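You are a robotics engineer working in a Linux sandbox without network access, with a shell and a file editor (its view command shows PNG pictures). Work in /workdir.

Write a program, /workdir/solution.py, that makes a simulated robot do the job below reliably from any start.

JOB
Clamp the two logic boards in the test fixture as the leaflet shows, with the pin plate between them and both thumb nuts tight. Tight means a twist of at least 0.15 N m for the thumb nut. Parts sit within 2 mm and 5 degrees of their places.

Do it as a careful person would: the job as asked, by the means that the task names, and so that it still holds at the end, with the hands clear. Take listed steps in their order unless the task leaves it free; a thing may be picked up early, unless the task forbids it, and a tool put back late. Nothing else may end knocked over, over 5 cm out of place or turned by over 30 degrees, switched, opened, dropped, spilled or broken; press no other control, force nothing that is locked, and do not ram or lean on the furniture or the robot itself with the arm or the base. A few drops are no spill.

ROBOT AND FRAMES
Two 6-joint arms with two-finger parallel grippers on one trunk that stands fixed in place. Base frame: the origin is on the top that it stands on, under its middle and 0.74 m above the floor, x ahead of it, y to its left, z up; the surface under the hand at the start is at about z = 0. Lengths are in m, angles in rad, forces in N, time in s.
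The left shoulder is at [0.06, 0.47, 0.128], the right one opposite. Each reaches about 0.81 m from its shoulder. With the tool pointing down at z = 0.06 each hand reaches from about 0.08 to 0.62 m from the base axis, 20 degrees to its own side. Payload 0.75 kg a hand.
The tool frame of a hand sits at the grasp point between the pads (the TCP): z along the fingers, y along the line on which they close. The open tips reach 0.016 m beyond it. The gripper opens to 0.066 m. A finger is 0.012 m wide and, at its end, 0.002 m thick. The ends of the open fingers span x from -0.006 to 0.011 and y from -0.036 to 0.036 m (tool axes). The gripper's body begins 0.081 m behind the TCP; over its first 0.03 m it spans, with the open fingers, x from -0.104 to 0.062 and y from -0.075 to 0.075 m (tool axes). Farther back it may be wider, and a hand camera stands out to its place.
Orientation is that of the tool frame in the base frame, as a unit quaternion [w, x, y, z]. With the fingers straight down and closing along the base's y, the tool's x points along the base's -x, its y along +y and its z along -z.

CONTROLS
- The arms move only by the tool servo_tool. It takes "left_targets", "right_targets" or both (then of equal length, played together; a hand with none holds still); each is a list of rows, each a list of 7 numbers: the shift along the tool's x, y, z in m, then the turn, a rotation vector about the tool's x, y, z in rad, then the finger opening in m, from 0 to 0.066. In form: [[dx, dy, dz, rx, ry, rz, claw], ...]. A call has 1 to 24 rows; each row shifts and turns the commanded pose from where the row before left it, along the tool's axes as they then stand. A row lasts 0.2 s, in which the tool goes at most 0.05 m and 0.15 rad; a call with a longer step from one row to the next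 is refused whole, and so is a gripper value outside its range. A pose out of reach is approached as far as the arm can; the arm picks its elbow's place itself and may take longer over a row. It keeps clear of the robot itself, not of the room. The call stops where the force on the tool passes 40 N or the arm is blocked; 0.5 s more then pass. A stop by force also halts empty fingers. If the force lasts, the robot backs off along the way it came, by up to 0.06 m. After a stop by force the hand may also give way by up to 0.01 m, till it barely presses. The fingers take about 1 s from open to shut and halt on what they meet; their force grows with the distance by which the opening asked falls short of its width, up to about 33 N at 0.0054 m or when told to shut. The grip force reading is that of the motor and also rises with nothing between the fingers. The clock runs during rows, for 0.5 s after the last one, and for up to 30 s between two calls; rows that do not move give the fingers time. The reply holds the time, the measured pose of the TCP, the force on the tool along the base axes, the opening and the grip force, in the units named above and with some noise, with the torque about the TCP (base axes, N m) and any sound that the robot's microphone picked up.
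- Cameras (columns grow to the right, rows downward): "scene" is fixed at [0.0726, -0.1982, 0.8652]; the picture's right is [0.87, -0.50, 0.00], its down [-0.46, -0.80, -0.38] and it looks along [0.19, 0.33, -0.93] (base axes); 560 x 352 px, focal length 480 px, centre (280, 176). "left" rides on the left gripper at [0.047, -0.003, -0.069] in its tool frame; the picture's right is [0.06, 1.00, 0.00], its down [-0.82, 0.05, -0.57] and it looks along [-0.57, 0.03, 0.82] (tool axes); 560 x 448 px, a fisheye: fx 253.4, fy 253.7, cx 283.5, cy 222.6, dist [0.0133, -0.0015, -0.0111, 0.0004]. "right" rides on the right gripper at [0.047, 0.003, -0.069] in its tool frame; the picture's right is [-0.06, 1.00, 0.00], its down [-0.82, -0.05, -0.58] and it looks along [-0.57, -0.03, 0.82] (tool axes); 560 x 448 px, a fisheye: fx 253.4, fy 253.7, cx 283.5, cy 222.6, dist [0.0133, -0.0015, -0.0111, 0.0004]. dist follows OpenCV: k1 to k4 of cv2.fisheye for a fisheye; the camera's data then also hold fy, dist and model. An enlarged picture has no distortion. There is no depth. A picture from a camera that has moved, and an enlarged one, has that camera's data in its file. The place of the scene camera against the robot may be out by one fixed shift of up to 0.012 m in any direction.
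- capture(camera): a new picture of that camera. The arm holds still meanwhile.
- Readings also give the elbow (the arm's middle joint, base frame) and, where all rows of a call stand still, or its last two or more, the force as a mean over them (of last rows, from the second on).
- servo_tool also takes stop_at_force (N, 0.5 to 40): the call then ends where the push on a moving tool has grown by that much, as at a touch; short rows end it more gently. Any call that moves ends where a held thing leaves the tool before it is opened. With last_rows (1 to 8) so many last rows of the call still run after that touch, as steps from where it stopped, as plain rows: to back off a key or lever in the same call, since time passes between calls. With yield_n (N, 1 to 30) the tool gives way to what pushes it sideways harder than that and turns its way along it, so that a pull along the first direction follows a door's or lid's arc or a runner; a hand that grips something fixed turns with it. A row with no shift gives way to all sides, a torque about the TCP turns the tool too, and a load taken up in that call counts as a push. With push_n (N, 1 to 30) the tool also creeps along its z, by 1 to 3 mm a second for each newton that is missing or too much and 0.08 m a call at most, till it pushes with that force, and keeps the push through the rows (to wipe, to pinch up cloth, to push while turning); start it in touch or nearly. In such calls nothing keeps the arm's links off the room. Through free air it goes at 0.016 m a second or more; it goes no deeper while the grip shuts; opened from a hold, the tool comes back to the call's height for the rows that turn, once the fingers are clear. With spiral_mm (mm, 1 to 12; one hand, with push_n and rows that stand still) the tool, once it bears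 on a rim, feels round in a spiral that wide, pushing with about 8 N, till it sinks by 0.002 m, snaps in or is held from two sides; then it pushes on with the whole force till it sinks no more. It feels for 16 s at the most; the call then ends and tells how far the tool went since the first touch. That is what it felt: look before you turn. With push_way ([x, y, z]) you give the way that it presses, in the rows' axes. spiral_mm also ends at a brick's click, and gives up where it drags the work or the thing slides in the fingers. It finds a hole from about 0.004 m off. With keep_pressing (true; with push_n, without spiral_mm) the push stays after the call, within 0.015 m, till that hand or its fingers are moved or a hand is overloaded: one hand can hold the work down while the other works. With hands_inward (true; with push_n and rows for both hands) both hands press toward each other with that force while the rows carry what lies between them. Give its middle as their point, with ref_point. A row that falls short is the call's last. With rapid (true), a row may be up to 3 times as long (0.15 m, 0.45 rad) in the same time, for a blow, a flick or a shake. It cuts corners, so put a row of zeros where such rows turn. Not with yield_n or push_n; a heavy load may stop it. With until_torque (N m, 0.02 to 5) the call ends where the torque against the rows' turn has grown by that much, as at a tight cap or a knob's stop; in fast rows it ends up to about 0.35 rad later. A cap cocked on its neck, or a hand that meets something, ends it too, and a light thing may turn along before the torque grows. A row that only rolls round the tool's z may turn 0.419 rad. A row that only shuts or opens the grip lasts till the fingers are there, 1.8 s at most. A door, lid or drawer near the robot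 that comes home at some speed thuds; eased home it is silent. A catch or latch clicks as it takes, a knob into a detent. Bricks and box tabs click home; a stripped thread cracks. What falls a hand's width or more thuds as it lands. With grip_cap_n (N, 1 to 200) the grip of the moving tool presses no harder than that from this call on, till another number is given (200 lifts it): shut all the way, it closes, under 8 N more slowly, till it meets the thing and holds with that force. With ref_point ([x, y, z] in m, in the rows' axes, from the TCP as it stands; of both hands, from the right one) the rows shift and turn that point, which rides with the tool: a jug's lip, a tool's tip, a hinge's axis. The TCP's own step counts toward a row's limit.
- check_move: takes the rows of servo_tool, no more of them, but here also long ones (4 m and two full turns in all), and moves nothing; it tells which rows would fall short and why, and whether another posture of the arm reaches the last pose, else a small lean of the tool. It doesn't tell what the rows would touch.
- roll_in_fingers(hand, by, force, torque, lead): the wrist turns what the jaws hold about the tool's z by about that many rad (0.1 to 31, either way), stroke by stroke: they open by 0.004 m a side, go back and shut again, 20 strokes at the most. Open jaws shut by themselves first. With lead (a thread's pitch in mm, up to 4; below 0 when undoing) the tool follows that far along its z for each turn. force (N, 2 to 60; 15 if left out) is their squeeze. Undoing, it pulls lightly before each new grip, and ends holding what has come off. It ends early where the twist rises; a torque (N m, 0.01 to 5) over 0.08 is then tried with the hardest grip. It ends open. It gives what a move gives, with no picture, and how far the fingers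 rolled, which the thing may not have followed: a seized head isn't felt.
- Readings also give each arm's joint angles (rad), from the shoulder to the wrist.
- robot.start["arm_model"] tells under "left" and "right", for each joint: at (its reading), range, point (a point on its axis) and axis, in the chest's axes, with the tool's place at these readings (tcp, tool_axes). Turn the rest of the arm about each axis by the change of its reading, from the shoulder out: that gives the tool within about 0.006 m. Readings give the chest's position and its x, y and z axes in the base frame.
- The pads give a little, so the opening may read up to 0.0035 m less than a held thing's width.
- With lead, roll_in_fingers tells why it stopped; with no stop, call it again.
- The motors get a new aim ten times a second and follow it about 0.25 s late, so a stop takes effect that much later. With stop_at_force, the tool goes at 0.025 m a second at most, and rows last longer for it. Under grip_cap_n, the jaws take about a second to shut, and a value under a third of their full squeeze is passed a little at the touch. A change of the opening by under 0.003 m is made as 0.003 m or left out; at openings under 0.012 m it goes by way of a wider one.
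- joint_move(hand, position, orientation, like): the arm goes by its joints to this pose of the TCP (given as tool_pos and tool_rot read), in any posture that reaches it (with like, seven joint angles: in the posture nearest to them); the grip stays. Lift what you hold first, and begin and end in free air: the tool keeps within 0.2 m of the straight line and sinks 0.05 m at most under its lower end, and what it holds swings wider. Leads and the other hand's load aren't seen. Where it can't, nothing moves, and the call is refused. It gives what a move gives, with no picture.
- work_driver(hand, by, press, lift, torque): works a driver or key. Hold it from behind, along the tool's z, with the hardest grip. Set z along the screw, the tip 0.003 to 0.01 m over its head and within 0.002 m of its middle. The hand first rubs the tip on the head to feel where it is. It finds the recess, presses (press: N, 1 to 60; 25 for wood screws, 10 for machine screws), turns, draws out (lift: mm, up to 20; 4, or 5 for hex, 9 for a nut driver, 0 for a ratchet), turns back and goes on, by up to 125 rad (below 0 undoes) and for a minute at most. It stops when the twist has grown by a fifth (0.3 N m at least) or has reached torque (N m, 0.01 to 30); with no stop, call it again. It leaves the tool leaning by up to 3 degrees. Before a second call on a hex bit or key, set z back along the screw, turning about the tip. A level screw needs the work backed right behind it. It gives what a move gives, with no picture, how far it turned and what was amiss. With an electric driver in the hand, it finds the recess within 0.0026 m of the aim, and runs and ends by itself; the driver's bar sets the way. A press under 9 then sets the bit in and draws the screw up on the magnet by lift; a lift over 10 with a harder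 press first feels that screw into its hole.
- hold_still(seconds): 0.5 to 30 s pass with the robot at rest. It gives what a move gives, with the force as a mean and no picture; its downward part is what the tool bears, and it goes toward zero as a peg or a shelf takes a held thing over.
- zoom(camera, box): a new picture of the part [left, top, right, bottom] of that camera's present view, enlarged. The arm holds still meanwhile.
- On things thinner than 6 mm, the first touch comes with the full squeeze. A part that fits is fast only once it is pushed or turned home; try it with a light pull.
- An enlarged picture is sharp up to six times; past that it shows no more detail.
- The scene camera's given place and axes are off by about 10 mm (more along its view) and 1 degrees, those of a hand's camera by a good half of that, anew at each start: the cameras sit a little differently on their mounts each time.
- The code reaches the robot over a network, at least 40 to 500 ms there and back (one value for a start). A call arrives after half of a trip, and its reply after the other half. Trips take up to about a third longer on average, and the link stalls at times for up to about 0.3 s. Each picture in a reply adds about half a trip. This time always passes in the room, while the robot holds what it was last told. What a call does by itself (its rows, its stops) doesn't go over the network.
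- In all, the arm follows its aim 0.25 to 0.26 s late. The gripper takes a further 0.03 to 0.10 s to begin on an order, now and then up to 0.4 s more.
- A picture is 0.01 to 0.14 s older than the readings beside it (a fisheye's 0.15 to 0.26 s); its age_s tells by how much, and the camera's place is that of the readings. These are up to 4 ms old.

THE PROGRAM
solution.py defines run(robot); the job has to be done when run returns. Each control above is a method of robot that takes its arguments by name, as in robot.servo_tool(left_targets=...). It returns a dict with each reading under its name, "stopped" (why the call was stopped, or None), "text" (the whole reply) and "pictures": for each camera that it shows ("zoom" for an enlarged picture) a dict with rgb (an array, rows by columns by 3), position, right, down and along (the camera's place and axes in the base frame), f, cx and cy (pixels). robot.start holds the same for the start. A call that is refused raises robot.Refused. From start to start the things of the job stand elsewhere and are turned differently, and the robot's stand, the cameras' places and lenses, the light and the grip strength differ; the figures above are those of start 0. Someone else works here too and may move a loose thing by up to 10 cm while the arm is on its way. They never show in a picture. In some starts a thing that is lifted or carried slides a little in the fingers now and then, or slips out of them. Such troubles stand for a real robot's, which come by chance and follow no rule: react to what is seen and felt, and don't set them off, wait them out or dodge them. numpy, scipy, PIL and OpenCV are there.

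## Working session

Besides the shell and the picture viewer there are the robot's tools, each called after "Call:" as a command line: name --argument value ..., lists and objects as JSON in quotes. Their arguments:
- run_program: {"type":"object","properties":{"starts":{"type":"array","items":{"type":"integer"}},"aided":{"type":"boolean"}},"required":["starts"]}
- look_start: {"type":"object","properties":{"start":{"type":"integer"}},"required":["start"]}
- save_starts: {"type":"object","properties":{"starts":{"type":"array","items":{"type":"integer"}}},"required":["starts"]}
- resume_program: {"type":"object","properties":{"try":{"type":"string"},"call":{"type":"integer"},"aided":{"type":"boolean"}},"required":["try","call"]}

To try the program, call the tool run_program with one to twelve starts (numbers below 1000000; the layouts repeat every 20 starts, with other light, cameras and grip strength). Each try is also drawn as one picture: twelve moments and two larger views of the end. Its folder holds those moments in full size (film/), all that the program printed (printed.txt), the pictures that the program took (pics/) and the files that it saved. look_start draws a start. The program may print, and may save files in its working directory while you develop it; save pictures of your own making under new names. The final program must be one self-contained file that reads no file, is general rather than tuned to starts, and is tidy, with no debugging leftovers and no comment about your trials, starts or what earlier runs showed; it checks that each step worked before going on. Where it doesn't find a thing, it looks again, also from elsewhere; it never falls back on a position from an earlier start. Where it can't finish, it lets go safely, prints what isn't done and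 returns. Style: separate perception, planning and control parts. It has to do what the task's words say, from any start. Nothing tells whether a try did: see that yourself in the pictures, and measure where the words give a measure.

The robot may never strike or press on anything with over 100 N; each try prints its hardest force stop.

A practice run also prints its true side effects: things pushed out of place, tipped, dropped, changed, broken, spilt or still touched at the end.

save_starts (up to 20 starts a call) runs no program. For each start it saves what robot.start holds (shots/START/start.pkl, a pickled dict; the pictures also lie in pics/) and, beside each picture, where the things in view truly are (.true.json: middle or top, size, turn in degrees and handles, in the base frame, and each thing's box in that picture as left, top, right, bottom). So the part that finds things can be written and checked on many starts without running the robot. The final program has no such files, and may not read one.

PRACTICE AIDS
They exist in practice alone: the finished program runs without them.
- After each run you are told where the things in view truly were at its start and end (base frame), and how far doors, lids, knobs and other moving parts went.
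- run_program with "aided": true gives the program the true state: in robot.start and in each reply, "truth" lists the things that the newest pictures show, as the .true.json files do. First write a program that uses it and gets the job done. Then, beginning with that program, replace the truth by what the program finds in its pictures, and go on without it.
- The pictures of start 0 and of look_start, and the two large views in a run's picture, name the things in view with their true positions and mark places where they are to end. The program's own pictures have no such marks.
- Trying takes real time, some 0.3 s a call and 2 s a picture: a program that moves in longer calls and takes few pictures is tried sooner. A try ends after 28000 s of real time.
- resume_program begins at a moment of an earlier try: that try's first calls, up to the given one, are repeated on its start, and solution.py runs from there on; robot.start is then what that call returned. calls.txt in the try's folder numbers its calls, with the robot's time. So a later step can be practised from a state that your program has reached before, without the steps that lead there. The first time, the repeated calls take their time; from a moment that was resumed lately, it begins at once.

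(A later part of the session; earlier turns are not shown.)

```bash
cd /workdir && cat src/30_control.py src/35_bench.py
```

```text
# ======================================================================================
# Control: one arm with its gripper and its camera
# ======================================================================================

FULL_OPENING = 0.066
MAX_ROWS = 24
ROW_RESOLUTION = np.repeat([0.1 * MM, 0.01 * DEG], 3)
CONTACT = 6.5       # N; more than the joints' friction shows of itself in the upward force


class Arm:
    """Moves an arm by its readings, making up for the sag and the friction of its joints.

    A joint only follows once its aim trails or leads by some slack (the two rows below).
    The slack grows with the load, and is refined from where each free move ends.
    """
    SLACK = np.array([(-2.2, 0, -2.5, -2.5, -3, -3.5), (2.2, -3, -2, 2.5, 3, 3.5)]) * 1e-3
    SLACK_PER_REACH = np.array([(0, -63, -33, 0, 0, 0), (0, 0, 0, 0, 0, 0)]) * 1e-3
    STICKING = np.array([0.8, 2.0, 1.5, 1.5, 1.5, 2.0]) * 1e-3

    def __init__(self, robot, side):
        self.robot, self.side = robot, side
        self.chain = Chain(robot.start, side)
        self.slack = self.SLACK.copy()
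        self.opening = FULL_OPENING
        self.sinking_force = 0.0        # the upward force reading while sinking through free air
        self._read(robot.start)
        self.command, self.command_known = self.reading, False

    def _call(self, control, **arguments):
        try:
            return getattr(self.robot, control)(**arguments)
        except self.robot.Refused as refusal:
            raise Trouble(f'{control} was refused: {refusal}') from refusal

    def _read(self, reply):
        w, x, y, z = reply[self.side + '_tool_rot']
        self.reading = pose(Rotation.from_quat([x, y, z, w]).as_matrix(), reply[self.side + '_tool_pos'])
        angles = np.array(reply[self.side + '_joint angles'])[self.chain.used]
        joints = self.chain.follow(self.reading, angles)
        self.joints = angles if joints is None else joints
        self.width = reply[self.side + '_grip_width']
        self.force = np.array(reply[self.side + '_ft_force'])
        self.twist = -self.reading[:3, 2] @ reply[self.side + '_moment']

    @property
    def wrist(self):
        """How far the last joint is rolled about the tool's z."""
        return self.joints[5] * np.sign(self.chain.axes[5] @ self.chain.tool[:3, 2])

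    @property
    def pressing(self):
        """The force with which the tool bears on what is under it."""
        return self.force[2] - self.sinking_force

    @property
    def blocked(self):
        return self.force[2] > CONTACT

    def _aim(self, joints, ways=0.0):
        """The pose to command so that the joints come to these angles, each from its way (-1 to 1)."""
        reach = np.linalg.norm(self.chain.forward(joints)[0][:2, 3] - self.chain.shoulder[:2])
        trail, lead = self.slack + reach * self.SLACK_PER_REACH
        return self.chain.forward(joints + (lead + trail) / 2 + ways * np.maximum(lead - trail, 0) / 2)[0]

    def _play(self, aims):
        """Leads the commanded pose through these poses, one row each."""
        for first in range(0, len(aims), MAX_ROWS):
            rows, command = [], self.command
            for aim in aims[first:first + MAX_ROWS]:
                step = np.round(difference(command, aim) / ROW_RESOLUTION) * ROW_RESOLUTION
                command = command @ nudge(step)
                rows.append([*step.tolist(), self.opening])
            reply = self._call('servo_tool', **{self.side + '_targets': rows})
            self._read(reply)
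            self.command = command
            if reply['stopped']:
                self.command, self.command_known = self.reading, False
                raise Trouble(f'the {self.side} arm {reply["stopped"]}')

    def go(self, target, stride=25 * MM, free=True):
        """One straight move to a pose; `free` if nothing is meant to be touched on the way."""
        steps = [self.joints] + self.chain.path(self.joints, target, stride)
        ways = np.clip((np.array(steps[1:]) - ([steps[0]] + steps[:-2])) / self.STICKING, -1, 1)
        sinks = target[2, 3] < self.reading[2, 3] - 5 * MM
        self._play([self._aim(joints, way) for joints, way in zip(steps, [ways[min(1, len(ways) - 1)], *ways])])
        if free and self.command_known and not self.blocked:
            miss = np.clip(steps[-1] - self.joints, -0.012, 0.012)
            self.slack += 0.3 * miss * np.array([1 - ways[-1], 1 + ways[-1]]) / 2
            self.slack = np.clip(self.slack, self.SLACK - 0.02, self.SLACK + 0.02)
            if sinks:
                self.sinking_force = min(self.force[2], 2.5)

    def set_opening(self, opening):
        """Moves the fingers while the arm rests where it is."""
        self.opening = float(opening)
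        self._play([self._aim(self.joints)] * 2)

    def roll(self, angle, pitch=0.0):
        """Turns the wrist, and follows a thread of this pitch."""
        count = int(abs(angle) / (0.14 if pitch else 0.41)) + 1
        turns = np.linspace(0, angle, count + 1)[1:]
        self._play([self.command @ flat(z=pitch * turn / (2 * np.pi), yaw=turn) for turn in turns])

    def wipe(self, shift, force):
        """Draws the tool along by a shift (base axes) while it presses with this force, unless it is held up."""
        count = min(int(np.linalg.norm(shift) / (2.5 * MM)) + 1, MAX_ROWS)
        rows = [[*(self.reading[:3, :3].T @ shift / count).tolist(), 0, 0, 0, self.opening]] * count
        self._read(self._call('servo_tool', push_n=force, stop_at_force=18, **{self.side + '_targets': rows}))
        self.command, self.command_known = self.reading, False

    def twists_over(self, limit):
        """Whether the twist is over a limit in this reading and in the next."""
        if self.twist > limit:
            self.roll(0)
        return self.twist > limit

    def jump(self, target):
        """Goes to a pose by the joints, after which the commanded pose is known exactly."""
        joints = self.chain.solve(target)
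        if joints is None:
            raise Trouble('a pose is out of reach')
        aim, like = self._aim(joints), np.zeros(7)
        like[self.chain.used] = joints
        x, y, z, w = Rotation.from_matrix(aim[:3, :3]).as_quat().tolist()
        reply = self._call('joint_move', hand=self.side, position=aim[:3, 3].tolist(), orientation=[w, x, y, z],
                           like=like.tolist())
        self._read(reply)
        self.command, self.command_known = (self.reading, False) if reply['stopped'] else (aim, True)


class Hand(Arm):
    """An arm with its camera, and its own map of where the fixture is.

    The tool truly leans a few degrees from its reading. The map's poses have that taken out.
    """

    def __init__(self, robot, side):
        super().__init__(robot, side)
        picture = robot.start['pictures'][side]
        self.gain = colour_gain(picture['rgb'])
        self.lens = View(picture, self.gain)
        self.mount = inverse(self.lens.given) @ self.reading      # the tool in the camera's frame
        self.lean = np.eye(3)
        self.levelled_at = self.reading
        self.fixture = None
        self.lettering = None

    @property
    def tool(self):
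        return pose(self.lean @ self.reading[:3, :3], self.reading[:3, 3])

    @property
    def camera(self):
        return self.tool @ inverse(self.mount)

    @property
    def ground(self):
        return 0.0 if self.fixture is None else self.fixture[2, 3]

    @property
    def lean_doubt(self):
        """How much the lean may have changed with the arm's posture since it was measured."""
        change = gap(self.levelled_at, self.reading)
        return (0.1 + 3 * np.linalg.norm(change[:3]) + 0.4 * np.linalg.norm(change[3:])) * DEG

    def as_read(self, tool):
        return pose(self.lean.T @ tool[:3, :3], tool[:3, 3])

    def own_side(self, x, y, z, pitch):
        """The tool's pose at a place that is given for the left hand, pitched by so many degrees."""
        return tilted(flat(x, y * np.sign(self.chain.shoulder[1]), z, np.pi) @ POINTING_DOWN, (0, pitch), 0)

    def look(self, points=None):
        """A picture, enlarged round these points of the map if there are any."""
        if points is None:
            picture = self._call('capture', camera=self.side)['pictures'][self.side]
        else:
            box = self.lens.box_round(transform(inverse(self.camera), points))
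            picture = self._call('zoom', camera=self.side, box=box)['pictures']['zoom']
        view = View(picture, self.gain)
        hide_fingers(view, self.mount, self.width)
        return view

    def level_by(self, seen):
        """Takes the fixture, given in the camera's frame, as the measure of what is level."""
        up = (self.camera @ seen)[:3, 2]
        self.lean = rotation(np.cross(up, (0, 0, 1))) @ self.lean
        self.levelled_at = self.reading
        self.fixture = levelled(self.camera @ seen)

    def move(self, tool, **options):
        self.go(self.as_read(tool), **options)

    def lift(self, height):
        """Draws the tool straight up, from where it may touch something."""
        self.move(raised(self.tool, height), stride=8 * MM, free=False)

    def lower(self, tool):
        """Goes along the tool's z to a nearby pose in short steps. Tells whether it met nothing."""
        way = max((inverse(self.tool) @ tool)[2, 3], 0)
        for rest in np.linspace(way, 0, round(way / (3.5 * MM)) + 1)[1:]:
            self.move(tool @ flat(z=-rest), stride=3 * MM, free=False)
            if self.blocked:
                return False
        return True

    def rise(self):
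        """Goes straight up until it is over everything on the bench."""
        missing = self.ground + TRAVEL_HEIGHT - self.tool[2, 3]
        if missing > 6 * MM:
            self.go(self.chain.within_reach(raised(self.reading, missing)), stride=12 * MM)
        if not self.command_known:
            self.jump(self.reading)

    def travel(self, tool):
        """Goes to a pose over the top of everything on the bench, more gently with something in the fingers."""
        self.rise()
        missing = self.ground + TRAVEL_HEIGHT - tool[2, 3]
        self.move(raised(tool, max(missing, 0)), stride=(25 if self.opening else 14) * MM)
        if missing > 6 * MM:
            self.move(tool, stride=12 * MM)

    def settle(self, tool, sideways, upward, free=True):
        """Goes to a nearby pose and corrects until it is reached about this closely, or something is met."""
        for ease in np.r_[np.ones(5), np.linspace(1.1, 2, 7)]:
            miss = gap(self.tool, tool)
            if max(np.hypot(*miss[:2]) / sideways, abs(miss[2]) / upward, np.abs(miss[3:]).max() / (0.6 * DEG)) < ease:
                return
            self.move(raised(tool, -miss[2]) if abs(miss[2]) < upward / 2 else tool, stride=8 * MM, free=free)
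            if self.blocked:
                return
# ======================================================================================
# The bench: looking for things and keeping track of them
# ======================================================================================

BENCH = ((0.0, 0.58), (-0.44, 0.44))
# Places of the left hand, each with the angle by which it looks back toward the trunk.
VANTAGES = ((0.26, 0.10, 0.29, 0), (0.22, 0.16, 0.22, 25), (0.32, 0.22, 0.20, 15), (0.27, 0.0, 0.19, 15),
            (0.33, 0.12, 0.27, 0))
WORK_DEPTH = 0.14       # ahead of the fixture; beyond it, a drawing on the leaflet could pass for a part
PARKING = (0.34, 0.33, 0.25, 0)
FIXTURE_CORNERS = np.array([(x * 64 * MM, y * 38 * MM, DECK) for x, y in product((-1, 1), repeat=2)])
FINGER_SPACE = np.array(list(product((-20, 20), (-48, 48), (-20, 20)))) * MM
WANTED = {GREEN: 1, PLATE: 1, BLUE: 1, BAR: 1, NUT: 2}


class Bench:
    """What is known of the things. One hand at a time works over them; the other is parked."""

    def __init__(self, hands):
        self.hands = hands
        self.active = None
        self.loose = []         # things that lie about, in the map of the hand that saw them last
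        self.placed = []        # things that are in place, in the fixture's frame
        self.pads = {}          # where each flat part was laid out, in the fixture's frame

    def use(self, hand):
        if self.active not in (None, hand):
            self.active.travel(self.active.own_side(*PARKING))
        self.active = hand

    def lying(self, part):
        return [thing for thing in self.loose if thing.part is part]

    def lacking(self, part):
        return WANTED[part] - sum(thing.part is part for thing in self.loose + self.placed)

    def obstacles(self):
        return self.loose + [Thing(pad_for(part), self.active.fixture @ frame) for part, frame in self.pads.items()]

    def vantages(self, hand):
        """Takes a hand from one overview to the next."""
        self.use(hand)
        for place in VANTAGES:
            hand.opening = FULL_OPENING
            hand.travel(hand.own_side(*place))
            yield hand.look()

    def survey(self, hand):
        """Finds where the hand's camera sits, the fixture and the loose parts."""
        for view in self.vantages(hand):
            fingers = find_tool(hand.look(transform(hand.tool, FINGER_SPACE)), hand.mount, hand.width)
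            if fingers.holds():
                hand.mount = fingers.frame
                if self._find_fixture(hand, view):
                    self._note_parts(hand, view)
                    if self._study_fixture(hand):
                        return
        raise Trouble(f'the {hand.side} hand does not see the fixture')

    def search(self, part):
        """Looks round until at least one loose part of this kind is known."""
        for hand in sorted(self.hands, key=lambda hand: hand is not self.active):
            if not self.lying(part):
                for view in self.vantages(hand):
                    self._note_parts(hand, view)
                    if self.lying(part):
                        break
        if not self.lying(part):
            raise Trouble(f'the {part.name} is nowhere to be seen')

    def search_fixture(self, hand):
        """Finds the fixture anew, and passes on to the other hand how it has moved."""
        before = hand.fixture
        if not any(self._find_fixture(hand, view) for view in self.vantages(hand)):
            raise Trouble('the fixture is nowhere to be seen')
        if apart(before, hand.fixture) > 12 * MM:
            for other in self.hands:
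                if other is not hand:
                    other.fixture = other.fixture @ inverse(before) @ hand.fixture

    def _find_fixture(self, hand, view):
        """Finds the fixture in an overview, by its block or by the flat part that lies on top."""
        top = topmost(self.placed) or BLOCK
        height = hand.ground + top.seat
        for patch in spot(view, inverse(hand.camera) @ flat(z=height), top, BENCH)[:6]:
            close = hand.look(transform(raised(patch, hand.ground), 1.2 * FIXTURE_CORNERS))
            guess = inverse(hand.camera) @ raised(patch, height)
            if top is BLOCK:
                fit = acquire_fixture(close, guess)
            else:
                fit = find_part(close, top, guess)
                if fit is None:
                    continue
                frame = facing(top, hand.camera @ fit.frame, hand.fixture) @ flat(z=-top.seat)
                fit = track_fixture(close, hand.lettering, inverse(hand.camera) @ frame, self.placed, 1 * DEG)
            if fit.holds(30):
                hand.level_by(fit.frame)
                return True
        return False

    def _study_fixture(self, hand):
        """Measures the bare fixture from where the hand will work, and learns its lettering."""
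        over = hand.fixture @ flat(z=TRAVEL_HEIGHT - TIP_REACH + 4 * MM)
        grip, _, _ = min(ways_to_place(hand, GREEN, [flat()]), key=lambda way: strain(hand, [over @ way[0]]) + way[2])
        hand.travel(over @ grip)
        view = hand.look(transform(hand.fixture, FIXTURE_CORNERS))
        guess = inverse(hand.camera) @ hand.fixture
        for patch in spot(view, guess, BLOCK, ((-0.06, 0.06), (-0.05, 0.05))):
            fit = acquire_fixture(view, guess @ patch)
            if fit.holds():
                hand.level_by(fit.frame)
                hand.lettering = Lettering(view, fit.frame)
                return True
        return False

    def _note_parts(self, hand, view):
        height = hand.ground + 6 * MM
        for part in filter(self.lacking, WANTED):
            patches = spot(view, inverse(hand.camera) @ flat(z=height), part, BENCH)[:7]
            for guess in [raised(patch, height) for patch in patches] + self._propped(hand, view, part):
                if self.lacking(part) and not self._is_known(hand, part, guess):
                    frame = self.identify(hand, part, guess)
                    if frame is not None and not self._is_known(hand, part, frame):
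                        self.loose.append(Thing(part, frame))
                        if part.turns:
                            self.pads.setdefault(part, inverse(hand.fixture) @ frame)

    def _propped(self, hand, view, part):
        """The rough poses in which a flat part that has left its pad seems to lean on the fixture."""
        if part not in self.pads:
            return []
        plane = raised(hand.fixture, 12 * MM)
        patches = spot(view, inverse(hand.camera) @ plane, part, ((-0.16, 0.16), (-0.13, 0.13)), on_edge=True)
        return [frame for frame in (propped_at(plane @ patch, hand.fixture) for patch in patches) if frame is not None]

    def _is_known(self, hand, part, frame):
        known = [thing.frame for thing in self.lying(part)]
        known += [hand.fixture @ thing.frame for thing in self.placed if thing.part is part]
        return any(apart(frame, other) < 22 * MM for other in known)

    def identify(self, hand, part, guess):
        """The pose of a part that lies at about this place, or None."""
        view = hand.look(transform(guess, hull(part, 16 * MM)))
        fit = find_part(view, part, inverse(hand.camera) @ levelled(guess))
        if fit is not None:
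            frame = facing(part, hand.camera @ fit.frame, guess)
            if frame[0, 3] > hand.fixture[0, 3] + WORK_DEPTH:
                share, height, tilt = 0.85, 12 * MM, 10 * DEG
            else:
                share, height, tilt = 0.65, (80 if apart(frame, hand.fixture) < 100 * MM else 32) * MM, 60 * DEG
            if fit.share > share and -25 * MM < frame[2, 3] - hand.ground < height and tilt_of(frame) < tilt:
                return frame
        return next(iter(self._propped(hand, view, part)), None)

    @staticmethod
    def follow(hand, part, frame):
        """Measures a part whose pose is nearly known."""
        fit = fit_part(hand.look(transform(frame, hull(part, 8 * MM))), part, [inverse(hand.camera) @ frame])
        if not fit.holds():
            raise Trouble(f'lost sight of the {part.name}')
        return hand.camera @ fit.frame

    def sight(self, hand, part, frame):
        """Measures a part that is on or over the fixture, and the fixture from the same place."""
        seen = inverse(hand.camera) @ self.follow(hand, part, frame)
        view = hand.look(transform(hand.fixture, FIXTURE_CORNERS))
        view.hide(transform(seen, hull(part, 0.5 * MM)))
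        fit = track_fixture(view, hand.lettering, inverse(hand.camera) @ hand.fixture, self.placed, hand.lean_doubt)
        just_measured = np.linalg.norm(gap(hand.levelled_at, hand.reading)[:3]) < 40 * MM
        if fit.holds(25):
            hand.level_by(fit.frame)
        elif fit.in_view > 40 or not just_measured:
            raise FixtureLost('lost sight of the fixture')
        return hand.camera @ seen
```

```bash
cd /workdir && cat src/40_job.py
```

```text
# ======================================================================================
# The job
# ======================================================================================

ATTEMPTS = 12
TOUCH = 3.0             # N
PITCH = 1.0 * MM
THREAD_START = STUD_TOP - 3.3 * MM
RUN_DOWN_TWIST = 0.10   # N m; a nut that resists this much has met the bar
TIGHT_TWIST = 0.15      # N m
AIMED_TWIST = 0.23      # N m


class Job:
    def __init__(self, robot):
        self.hands = [Hand(robot, side) for side in ('right', 'left')]
        self.bench = Bench(self.hands)
        self.tried = []         # the plans that were begun for the present step
        self.shoves = []        # the ways in which its part was moved to make room
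        self.home = None        # where the part of this step last lay level
        self.held = None        # its pose in the tool's frame while it is carried
        self.to_do = [GREEN, PLATE, BLUE, BAR, NUT, NUT]

    def run(self):
        try:
            for hand in self.hands:
                hand.jump(hand.own_side(*PARKING))
            for hand in self.hands:
                self.bench.survey(hand)
            while self.to_do:
                self.persist(self.to_do[0])
                self.to_do.pop(0)
        except Trouble as trouble:
            print(f'Gave up: {trouble}. Not done:', ', '.join(part.name for part in self.to_do))
        else:
            print('Done: the boards are clamped and both thumb nuts are tight.')
        self.clear_hands()

    def persist(self, part):
        """Does one step of the leaflet, starting it afresh whenever something goes wrong."""
        self.tried, self.shoves, self.home, fixture_lost = [], [], None, False
        for _ in range(ATTEMPTS):
            try:
                self.let_go()
                if fixture_lost:
                    self.bench.search_fixture(self.bench.active)
                    fixture_lost = False
                return self.mount_part(part) if part.turns else self.mount_nut()
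            except Trouble as trouble:
                print(f'{part.name}: {trouble}')
                fixture_lost |= isinstance(trouble, FixtureLost)
        raise Trouble(f'the {part.name} would not go on')

    def clear_hands(self):
        for step in (self.let_go, lambda: self.bench.use(None)):
            try:
                step()
            except Trouble as trouble:
                print(f'While clearing the hands: {trouble}')

    def let_go(self):
        """Puts down what is carried, frees the fingers and lifts the hand clear."""
        hand = self.bench.active
        if hand is None:
            return
        if self.held is not None and self.grips(hand, self.tried[-1].thing.part):
            self.put_down(self.tried[-1])
        self.held = None
        if hand.opening == 0 and hand.width > 2 * MM:
            hand.set_opening(min(hand.width + 10 * MM, FULL_OPENING))
        hand.rise()

    # ----------------------------------------------------------------------------------
    # Taking and placing
    # ----------------------------------------------------------------------------------

    @staticmethod
    def grips(hand, part):
        return hand.opening == 0 and 0.8 * part.size[1] < hand.width < part.size[1] + 2 * MM

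    def close_on(self, hand, part):
        hand.set_opening(0)
        if not self.grips(hand, part):
            raise Trouble('the fingers did not close on it')

    @staticmethod
    def reach(hand, tool, sideways, upward):
        hand.settle(tool, sideways, upward)
        if hand.blocked:
            raise Trouble('something is in the way')

    def approach(self, part, places):
        """Brings a hand over a loose part, and gives a plan that suits how the part lies now."""
        for _ in range(6):
            self.bench.search(part)
            plan = choose_plan(self.hands, self.bench.lying(part), places, self.bench.obstacles(), self.tried)
            hand, thing, expected = plan.hand, plan.thing, plan.thing.frame
            self.bench.use(hand)
            hand.opening = FULL_OPENING
            hand.travel(plan.lookout())
            thing.frame = self.bench.identify(hand, part, expected)
            if thing.frame is None:
                self.bench.loose.remove(thing)
            elif apart(thing.frame, expected) < 20 * MM and np.linalg.norm(gap(expected, thing.frame)[3:]) < 15 * DEG:
                self.tried.append(plan)
                return plan
        raise Trouble('it does not stay where it was seen')

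    def take(self, plan):
        """Grips a loose part, lifts it a little and measures how it lies in the fingers."""
        hand, thing, part = plan.hand, plan.thing, plan.thing.part
        self.bench.loose.remove(thing)
        if is_propped(thing, hand.fixture):
            self.make_room(plan)
            raise Trouble('it was leaning on the fixture')
        hand.opening = clear_opening(part)
        base, middle = gripped_as(part, thing.frame), middle_of(part, thing.frame)
        highest = STUD_TOP if room_at([middle], hand.fixture, []) < 18 * MM else DECK
        hover = max(middle[2] + part.size[2] / 2 + 8 * MM, hand.ground + highest + 4 * MM)
        self.reach(hand, base @ flat(z=hover - base[2, 3] - part.grip_height) @ plan.grip, 2 * MM, 3 * MM)
        thing.frame = self.bench.follow(hand, part, thing.frame)
        if self.home is None or (tilt_of(thing.frame) < 6 * DEG and thing.frame[2, 3] < hand.ground + 14 * MM):
            self.home = levelled(thing.frame)
        if not self.straddle(plan):
            self.make_room(plan)
            raise Trouble('there was no room for the fingers')
        self.close_on(hand, part)
        self.held = inverse(hand.tool) @ thing.frame
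        self.held[1, 3] -= middle_of(part, self.held)[1]
        hand.lift(15 * MM)
        self.held = inverse(hand.tool) @ self.bench.follow(hand, part, hand.tool @ self.held)
        if tilt_of(plan.grip @ self.held) > 8 * DEG or (plan.grip @ self.held)[2, 3] < -8 * MM:
            raise Trouble('it sits badly in the fingers')

    @staticmethod
    def straddle(plan):
        """Lowers the fingers beside a part, closer to it if they meet something. Tells whether they got there."""
        hand, part = plan.hand, plan.thing.part
        base = gripped_as(part, plan.thing.frame)
        tool = base @ plan.grip
        beside = tool @ flat(z=min(part.grip_height - 2 * MM, 0))
        if hand.lower(beside @ flat(z=-3 * MM)):
            hand.settle(beside, (1.2 if part.turns else 0.7) * MM, 1.2 * MM)
            if not hand.blocked and hand.lower(tool):
                return True
        hand.set_opening(part.size[1] + 3 * MM)
        hand.lower(tool)
        return transform(inverse(base) @ hand.tool, (0, 0, TIP_REACH))[2] < 0.6 * part.size[2]

    def make_room(self, plan):
        """Shoves a part away from what keeps the fingers from it."""
        hand, shove = plan.hand, choose_shove(plan, self.bench.obstacles(), self.shoves)
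        self.shoves.append(shove)
        hand.rise()
        hand.set_opening(shove.opening)
        hand.travel(raised(shove.tool, DECK + 4 * MM))
        hand.lower(raised(shove.tool, -6 * MM))
        hand.wipe(shove.length * shove.way, TOUCH)
        hand.lift(25 * MM)

    def put_down(self, plan):
        """Sets the carried part down where it last lay level, or else where it was taken."""
        hand, thing, part = plan.hand, plan.thing, plan.thing.part
        place = facing(part, self.home, thing.frame)
        if np.isinf(strain(hand, [release_pose(plan, self.held, raised(place, rise)) for rise in (0, TRAVEL_HEIGHT)])):
            place = levelled(thing.frame)
        tool = release_pose(plan, self.held, place)
        overhang = place[2, 3] - transform(tool @ self.held, hull(part))[:, 2].min()
        hand.travel(tool @ flat(z=-overhang - 7 * MM))
        hand.lower(tool)
        self.bench.loose.append(Thing(part, place))

    def thread_on(self, plan, lowest):
        """Brings the carried part over its pins or studs and down them, to about this height."""
        hand, part = plan.hand, plan.thing.part

        def tool_at(height, aside=0.0):
            return hand.fixture @ flat(y=aside, z=height) @ plan.goal @ inverse(self.held)

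        # From straight above, the bar would hide the fixture.
        hand.travel(tool_at(part.guide_top + (16 if part.turns else 30) * MM, 20 * MM * (part is BAR)))
        for _ in range(30):
            if not self.grips(hand, part):
                raise Trouble('it slipped out of the fingers')
            frame = self.bench.sight(hand, part, hand.tool @ self.held)
            self.held = inverse(hand.tool) @ frame
            relative = plan.from_goal(frame)
            height, off = relative[2, 3], misplacement(part, relative)
            floor = max(lowest, part.ledge + 1.5 * MM + TIP_REACH - (tool_at(0)[2, 3] - hand.ground))
            if height < floor + 1.2 * MM and off < 1.5 * MM:
                self.held = None
                return frame
            if hand.pressing > TOUCH and height < part.guide_top + 3 * MM:
                hand.lift(2.5 * MM)
                hand.settle(tool_at(height + 2.5 * MM), 0.5 * MM, 1.5 * MM, free=height > part.guide_top - 1 * MM)
            elif height > part.guide_top + 8 * MM or (height > part.guide_top and off > 0.9 * MM):
                self.reach(hand, tool_at(part.guide_top + 3.5 * MM), 0.6 * MM, 1.5 * MM)
            else:
                step = height - 5 * MM if height < part.guide_top - 1 * MM else part.guide_top - 3.5 * MM
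                hand.move(tool_at(max(step, floor - 0.5 * MM)), stride=3 * MM, free=False)
        raise Trouble('it does not go down its guides')

    @staticmethod
    def draw_back(hand, part):
        hand.set_opening(clear_opening(part))
        hand.lift(25 * MM)

    def mount_part(self, part):
        plan = self.approach(part, [flat()])
        hand, seat = plan.hand, raised(plan.goal, part.seat)
        if is_seated(part, plan.from_goal(plan.thing.frame)):
            self.bench.loose.remove(plan.thing)
        else:
            self.take(plan)
            self.thread_on(plan, part.seat + 0.5 * MM)
            self.draw_back(hand, part)
            hand.set_opening(FULL_OPENING)
        frame = self.bench.sight(hand, part, hand.fixture @ seat)
        if not is_seated(part, plan.from_goal(frame)):
            self.bench.loose.append(Thing(part, frame))
            raise Trouble('it is not on its seat')
        self.bench.placed.append(Thing(part, seat))

    # ----------------------------------------------------------------------------------
    # The thumb nuts
    # ----------------------------------------------------------------------------------

    def mount_nut(self):
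        """Starts a nut on a free stud, or goes on with one that is started, and screws it tight."""
        studs = [flat(x=side * STUD_X * MM) for side in (-1, 1)]
        free = [stud for stud in studs if not any(apart(stud, thing.frame) < 10 * MM for thing in self.bench.placed)]
        plan = self.approach(NUT, free)
        hand, nut = plan.hand, plan.thing
        if is_threaded(NUT, plan.from_goal(nut.frame)):
            nut.frame = self.bench.sight(hand, NUT, nut.frame)
            self.regrip(hand, nut)
        else:
            self.take(plan)
            nut.frame = self.thread_on(plan, THREAD_START)
            self.bench.loose.append(nut)
        self.tighten(hand, nut, self.run_down(hand, nut))
        self.bench.loose.remove(nut)
        self.bench.placed.append(Thing(NUT, raised(plan.goal, NUT.seat)))
        self.draw_back(hand, NUT)

    def regrip(self, hand, nut):
        """Opens, turns the wrist back and grips the nut again on the wrist's axis."""
        hand.set_opening(clear_opening(NUT) + 2 * MM)
        hand.roll(-STROKE - hand.wrist)
        nut.frame = self.bench.follow(hand, NUT, levelled(nut.frame))
        self.reach(hand, flat(*nut.frame[:3, 3], yaw_of(hand.tool)) @ grip_pose(NUT, 0), 0.9 * MM, 1.3 * MM)
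        self.close_on(hand, NUT)

    def run_down(self, hand, nut):
        """Turns the nut until it meets the bar. Gives the twist that it takes while it runs free."""
        def clearance():
            return nut.frame[2, 3] - hand.ground - NUT.seat

        drags = []
        for _ in range(14):
            step, resists = 0.26 if clearance() < 3 * MM else 1.3, False
            while hand.wrist < STROKE - 0.1 and not resists:
                hand.roll(min(step, STROKE - hand.wrist), PITCH)
                resists = hand.twists_over(RUN_DOWN_TWIST)
                drags.append(min(hand.twist, 0.05))
            self.regrip(hand, nut)
            if resists and clearance() < 2 * MM:
                return np.median(drags)
        raise Trouble('it does not run down the stud')

    def tighten(self, hand, nut, drag):
        """Turns on in small steps, with a fresh grip whenever the fingers begin to slip."""
        peaks = []
        for _ in range(5):
            start, width, peak = hand.tool, hand.width, 0.0
            for _ in range(14):
                hand.roll(0.05)
                peak = max(peak, hand.twist - drag)
                if peak > AIMED_TWIST or apart(start, hand.tool) > 1.5 * MM or hand.width < width - 1.5 * MM:
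                    break
            peaks.append(peak)
            if sum(peak > AIMED_TWIST for peak in peaks) == 2:
                break
            self.regrip(hand, nut)
        if sorted(peaks)[-2] < TIGHT_TWIST + 0.02:
            raise Trouble('it does not come tight')


def run(robot):
    Job(robot).run()
```

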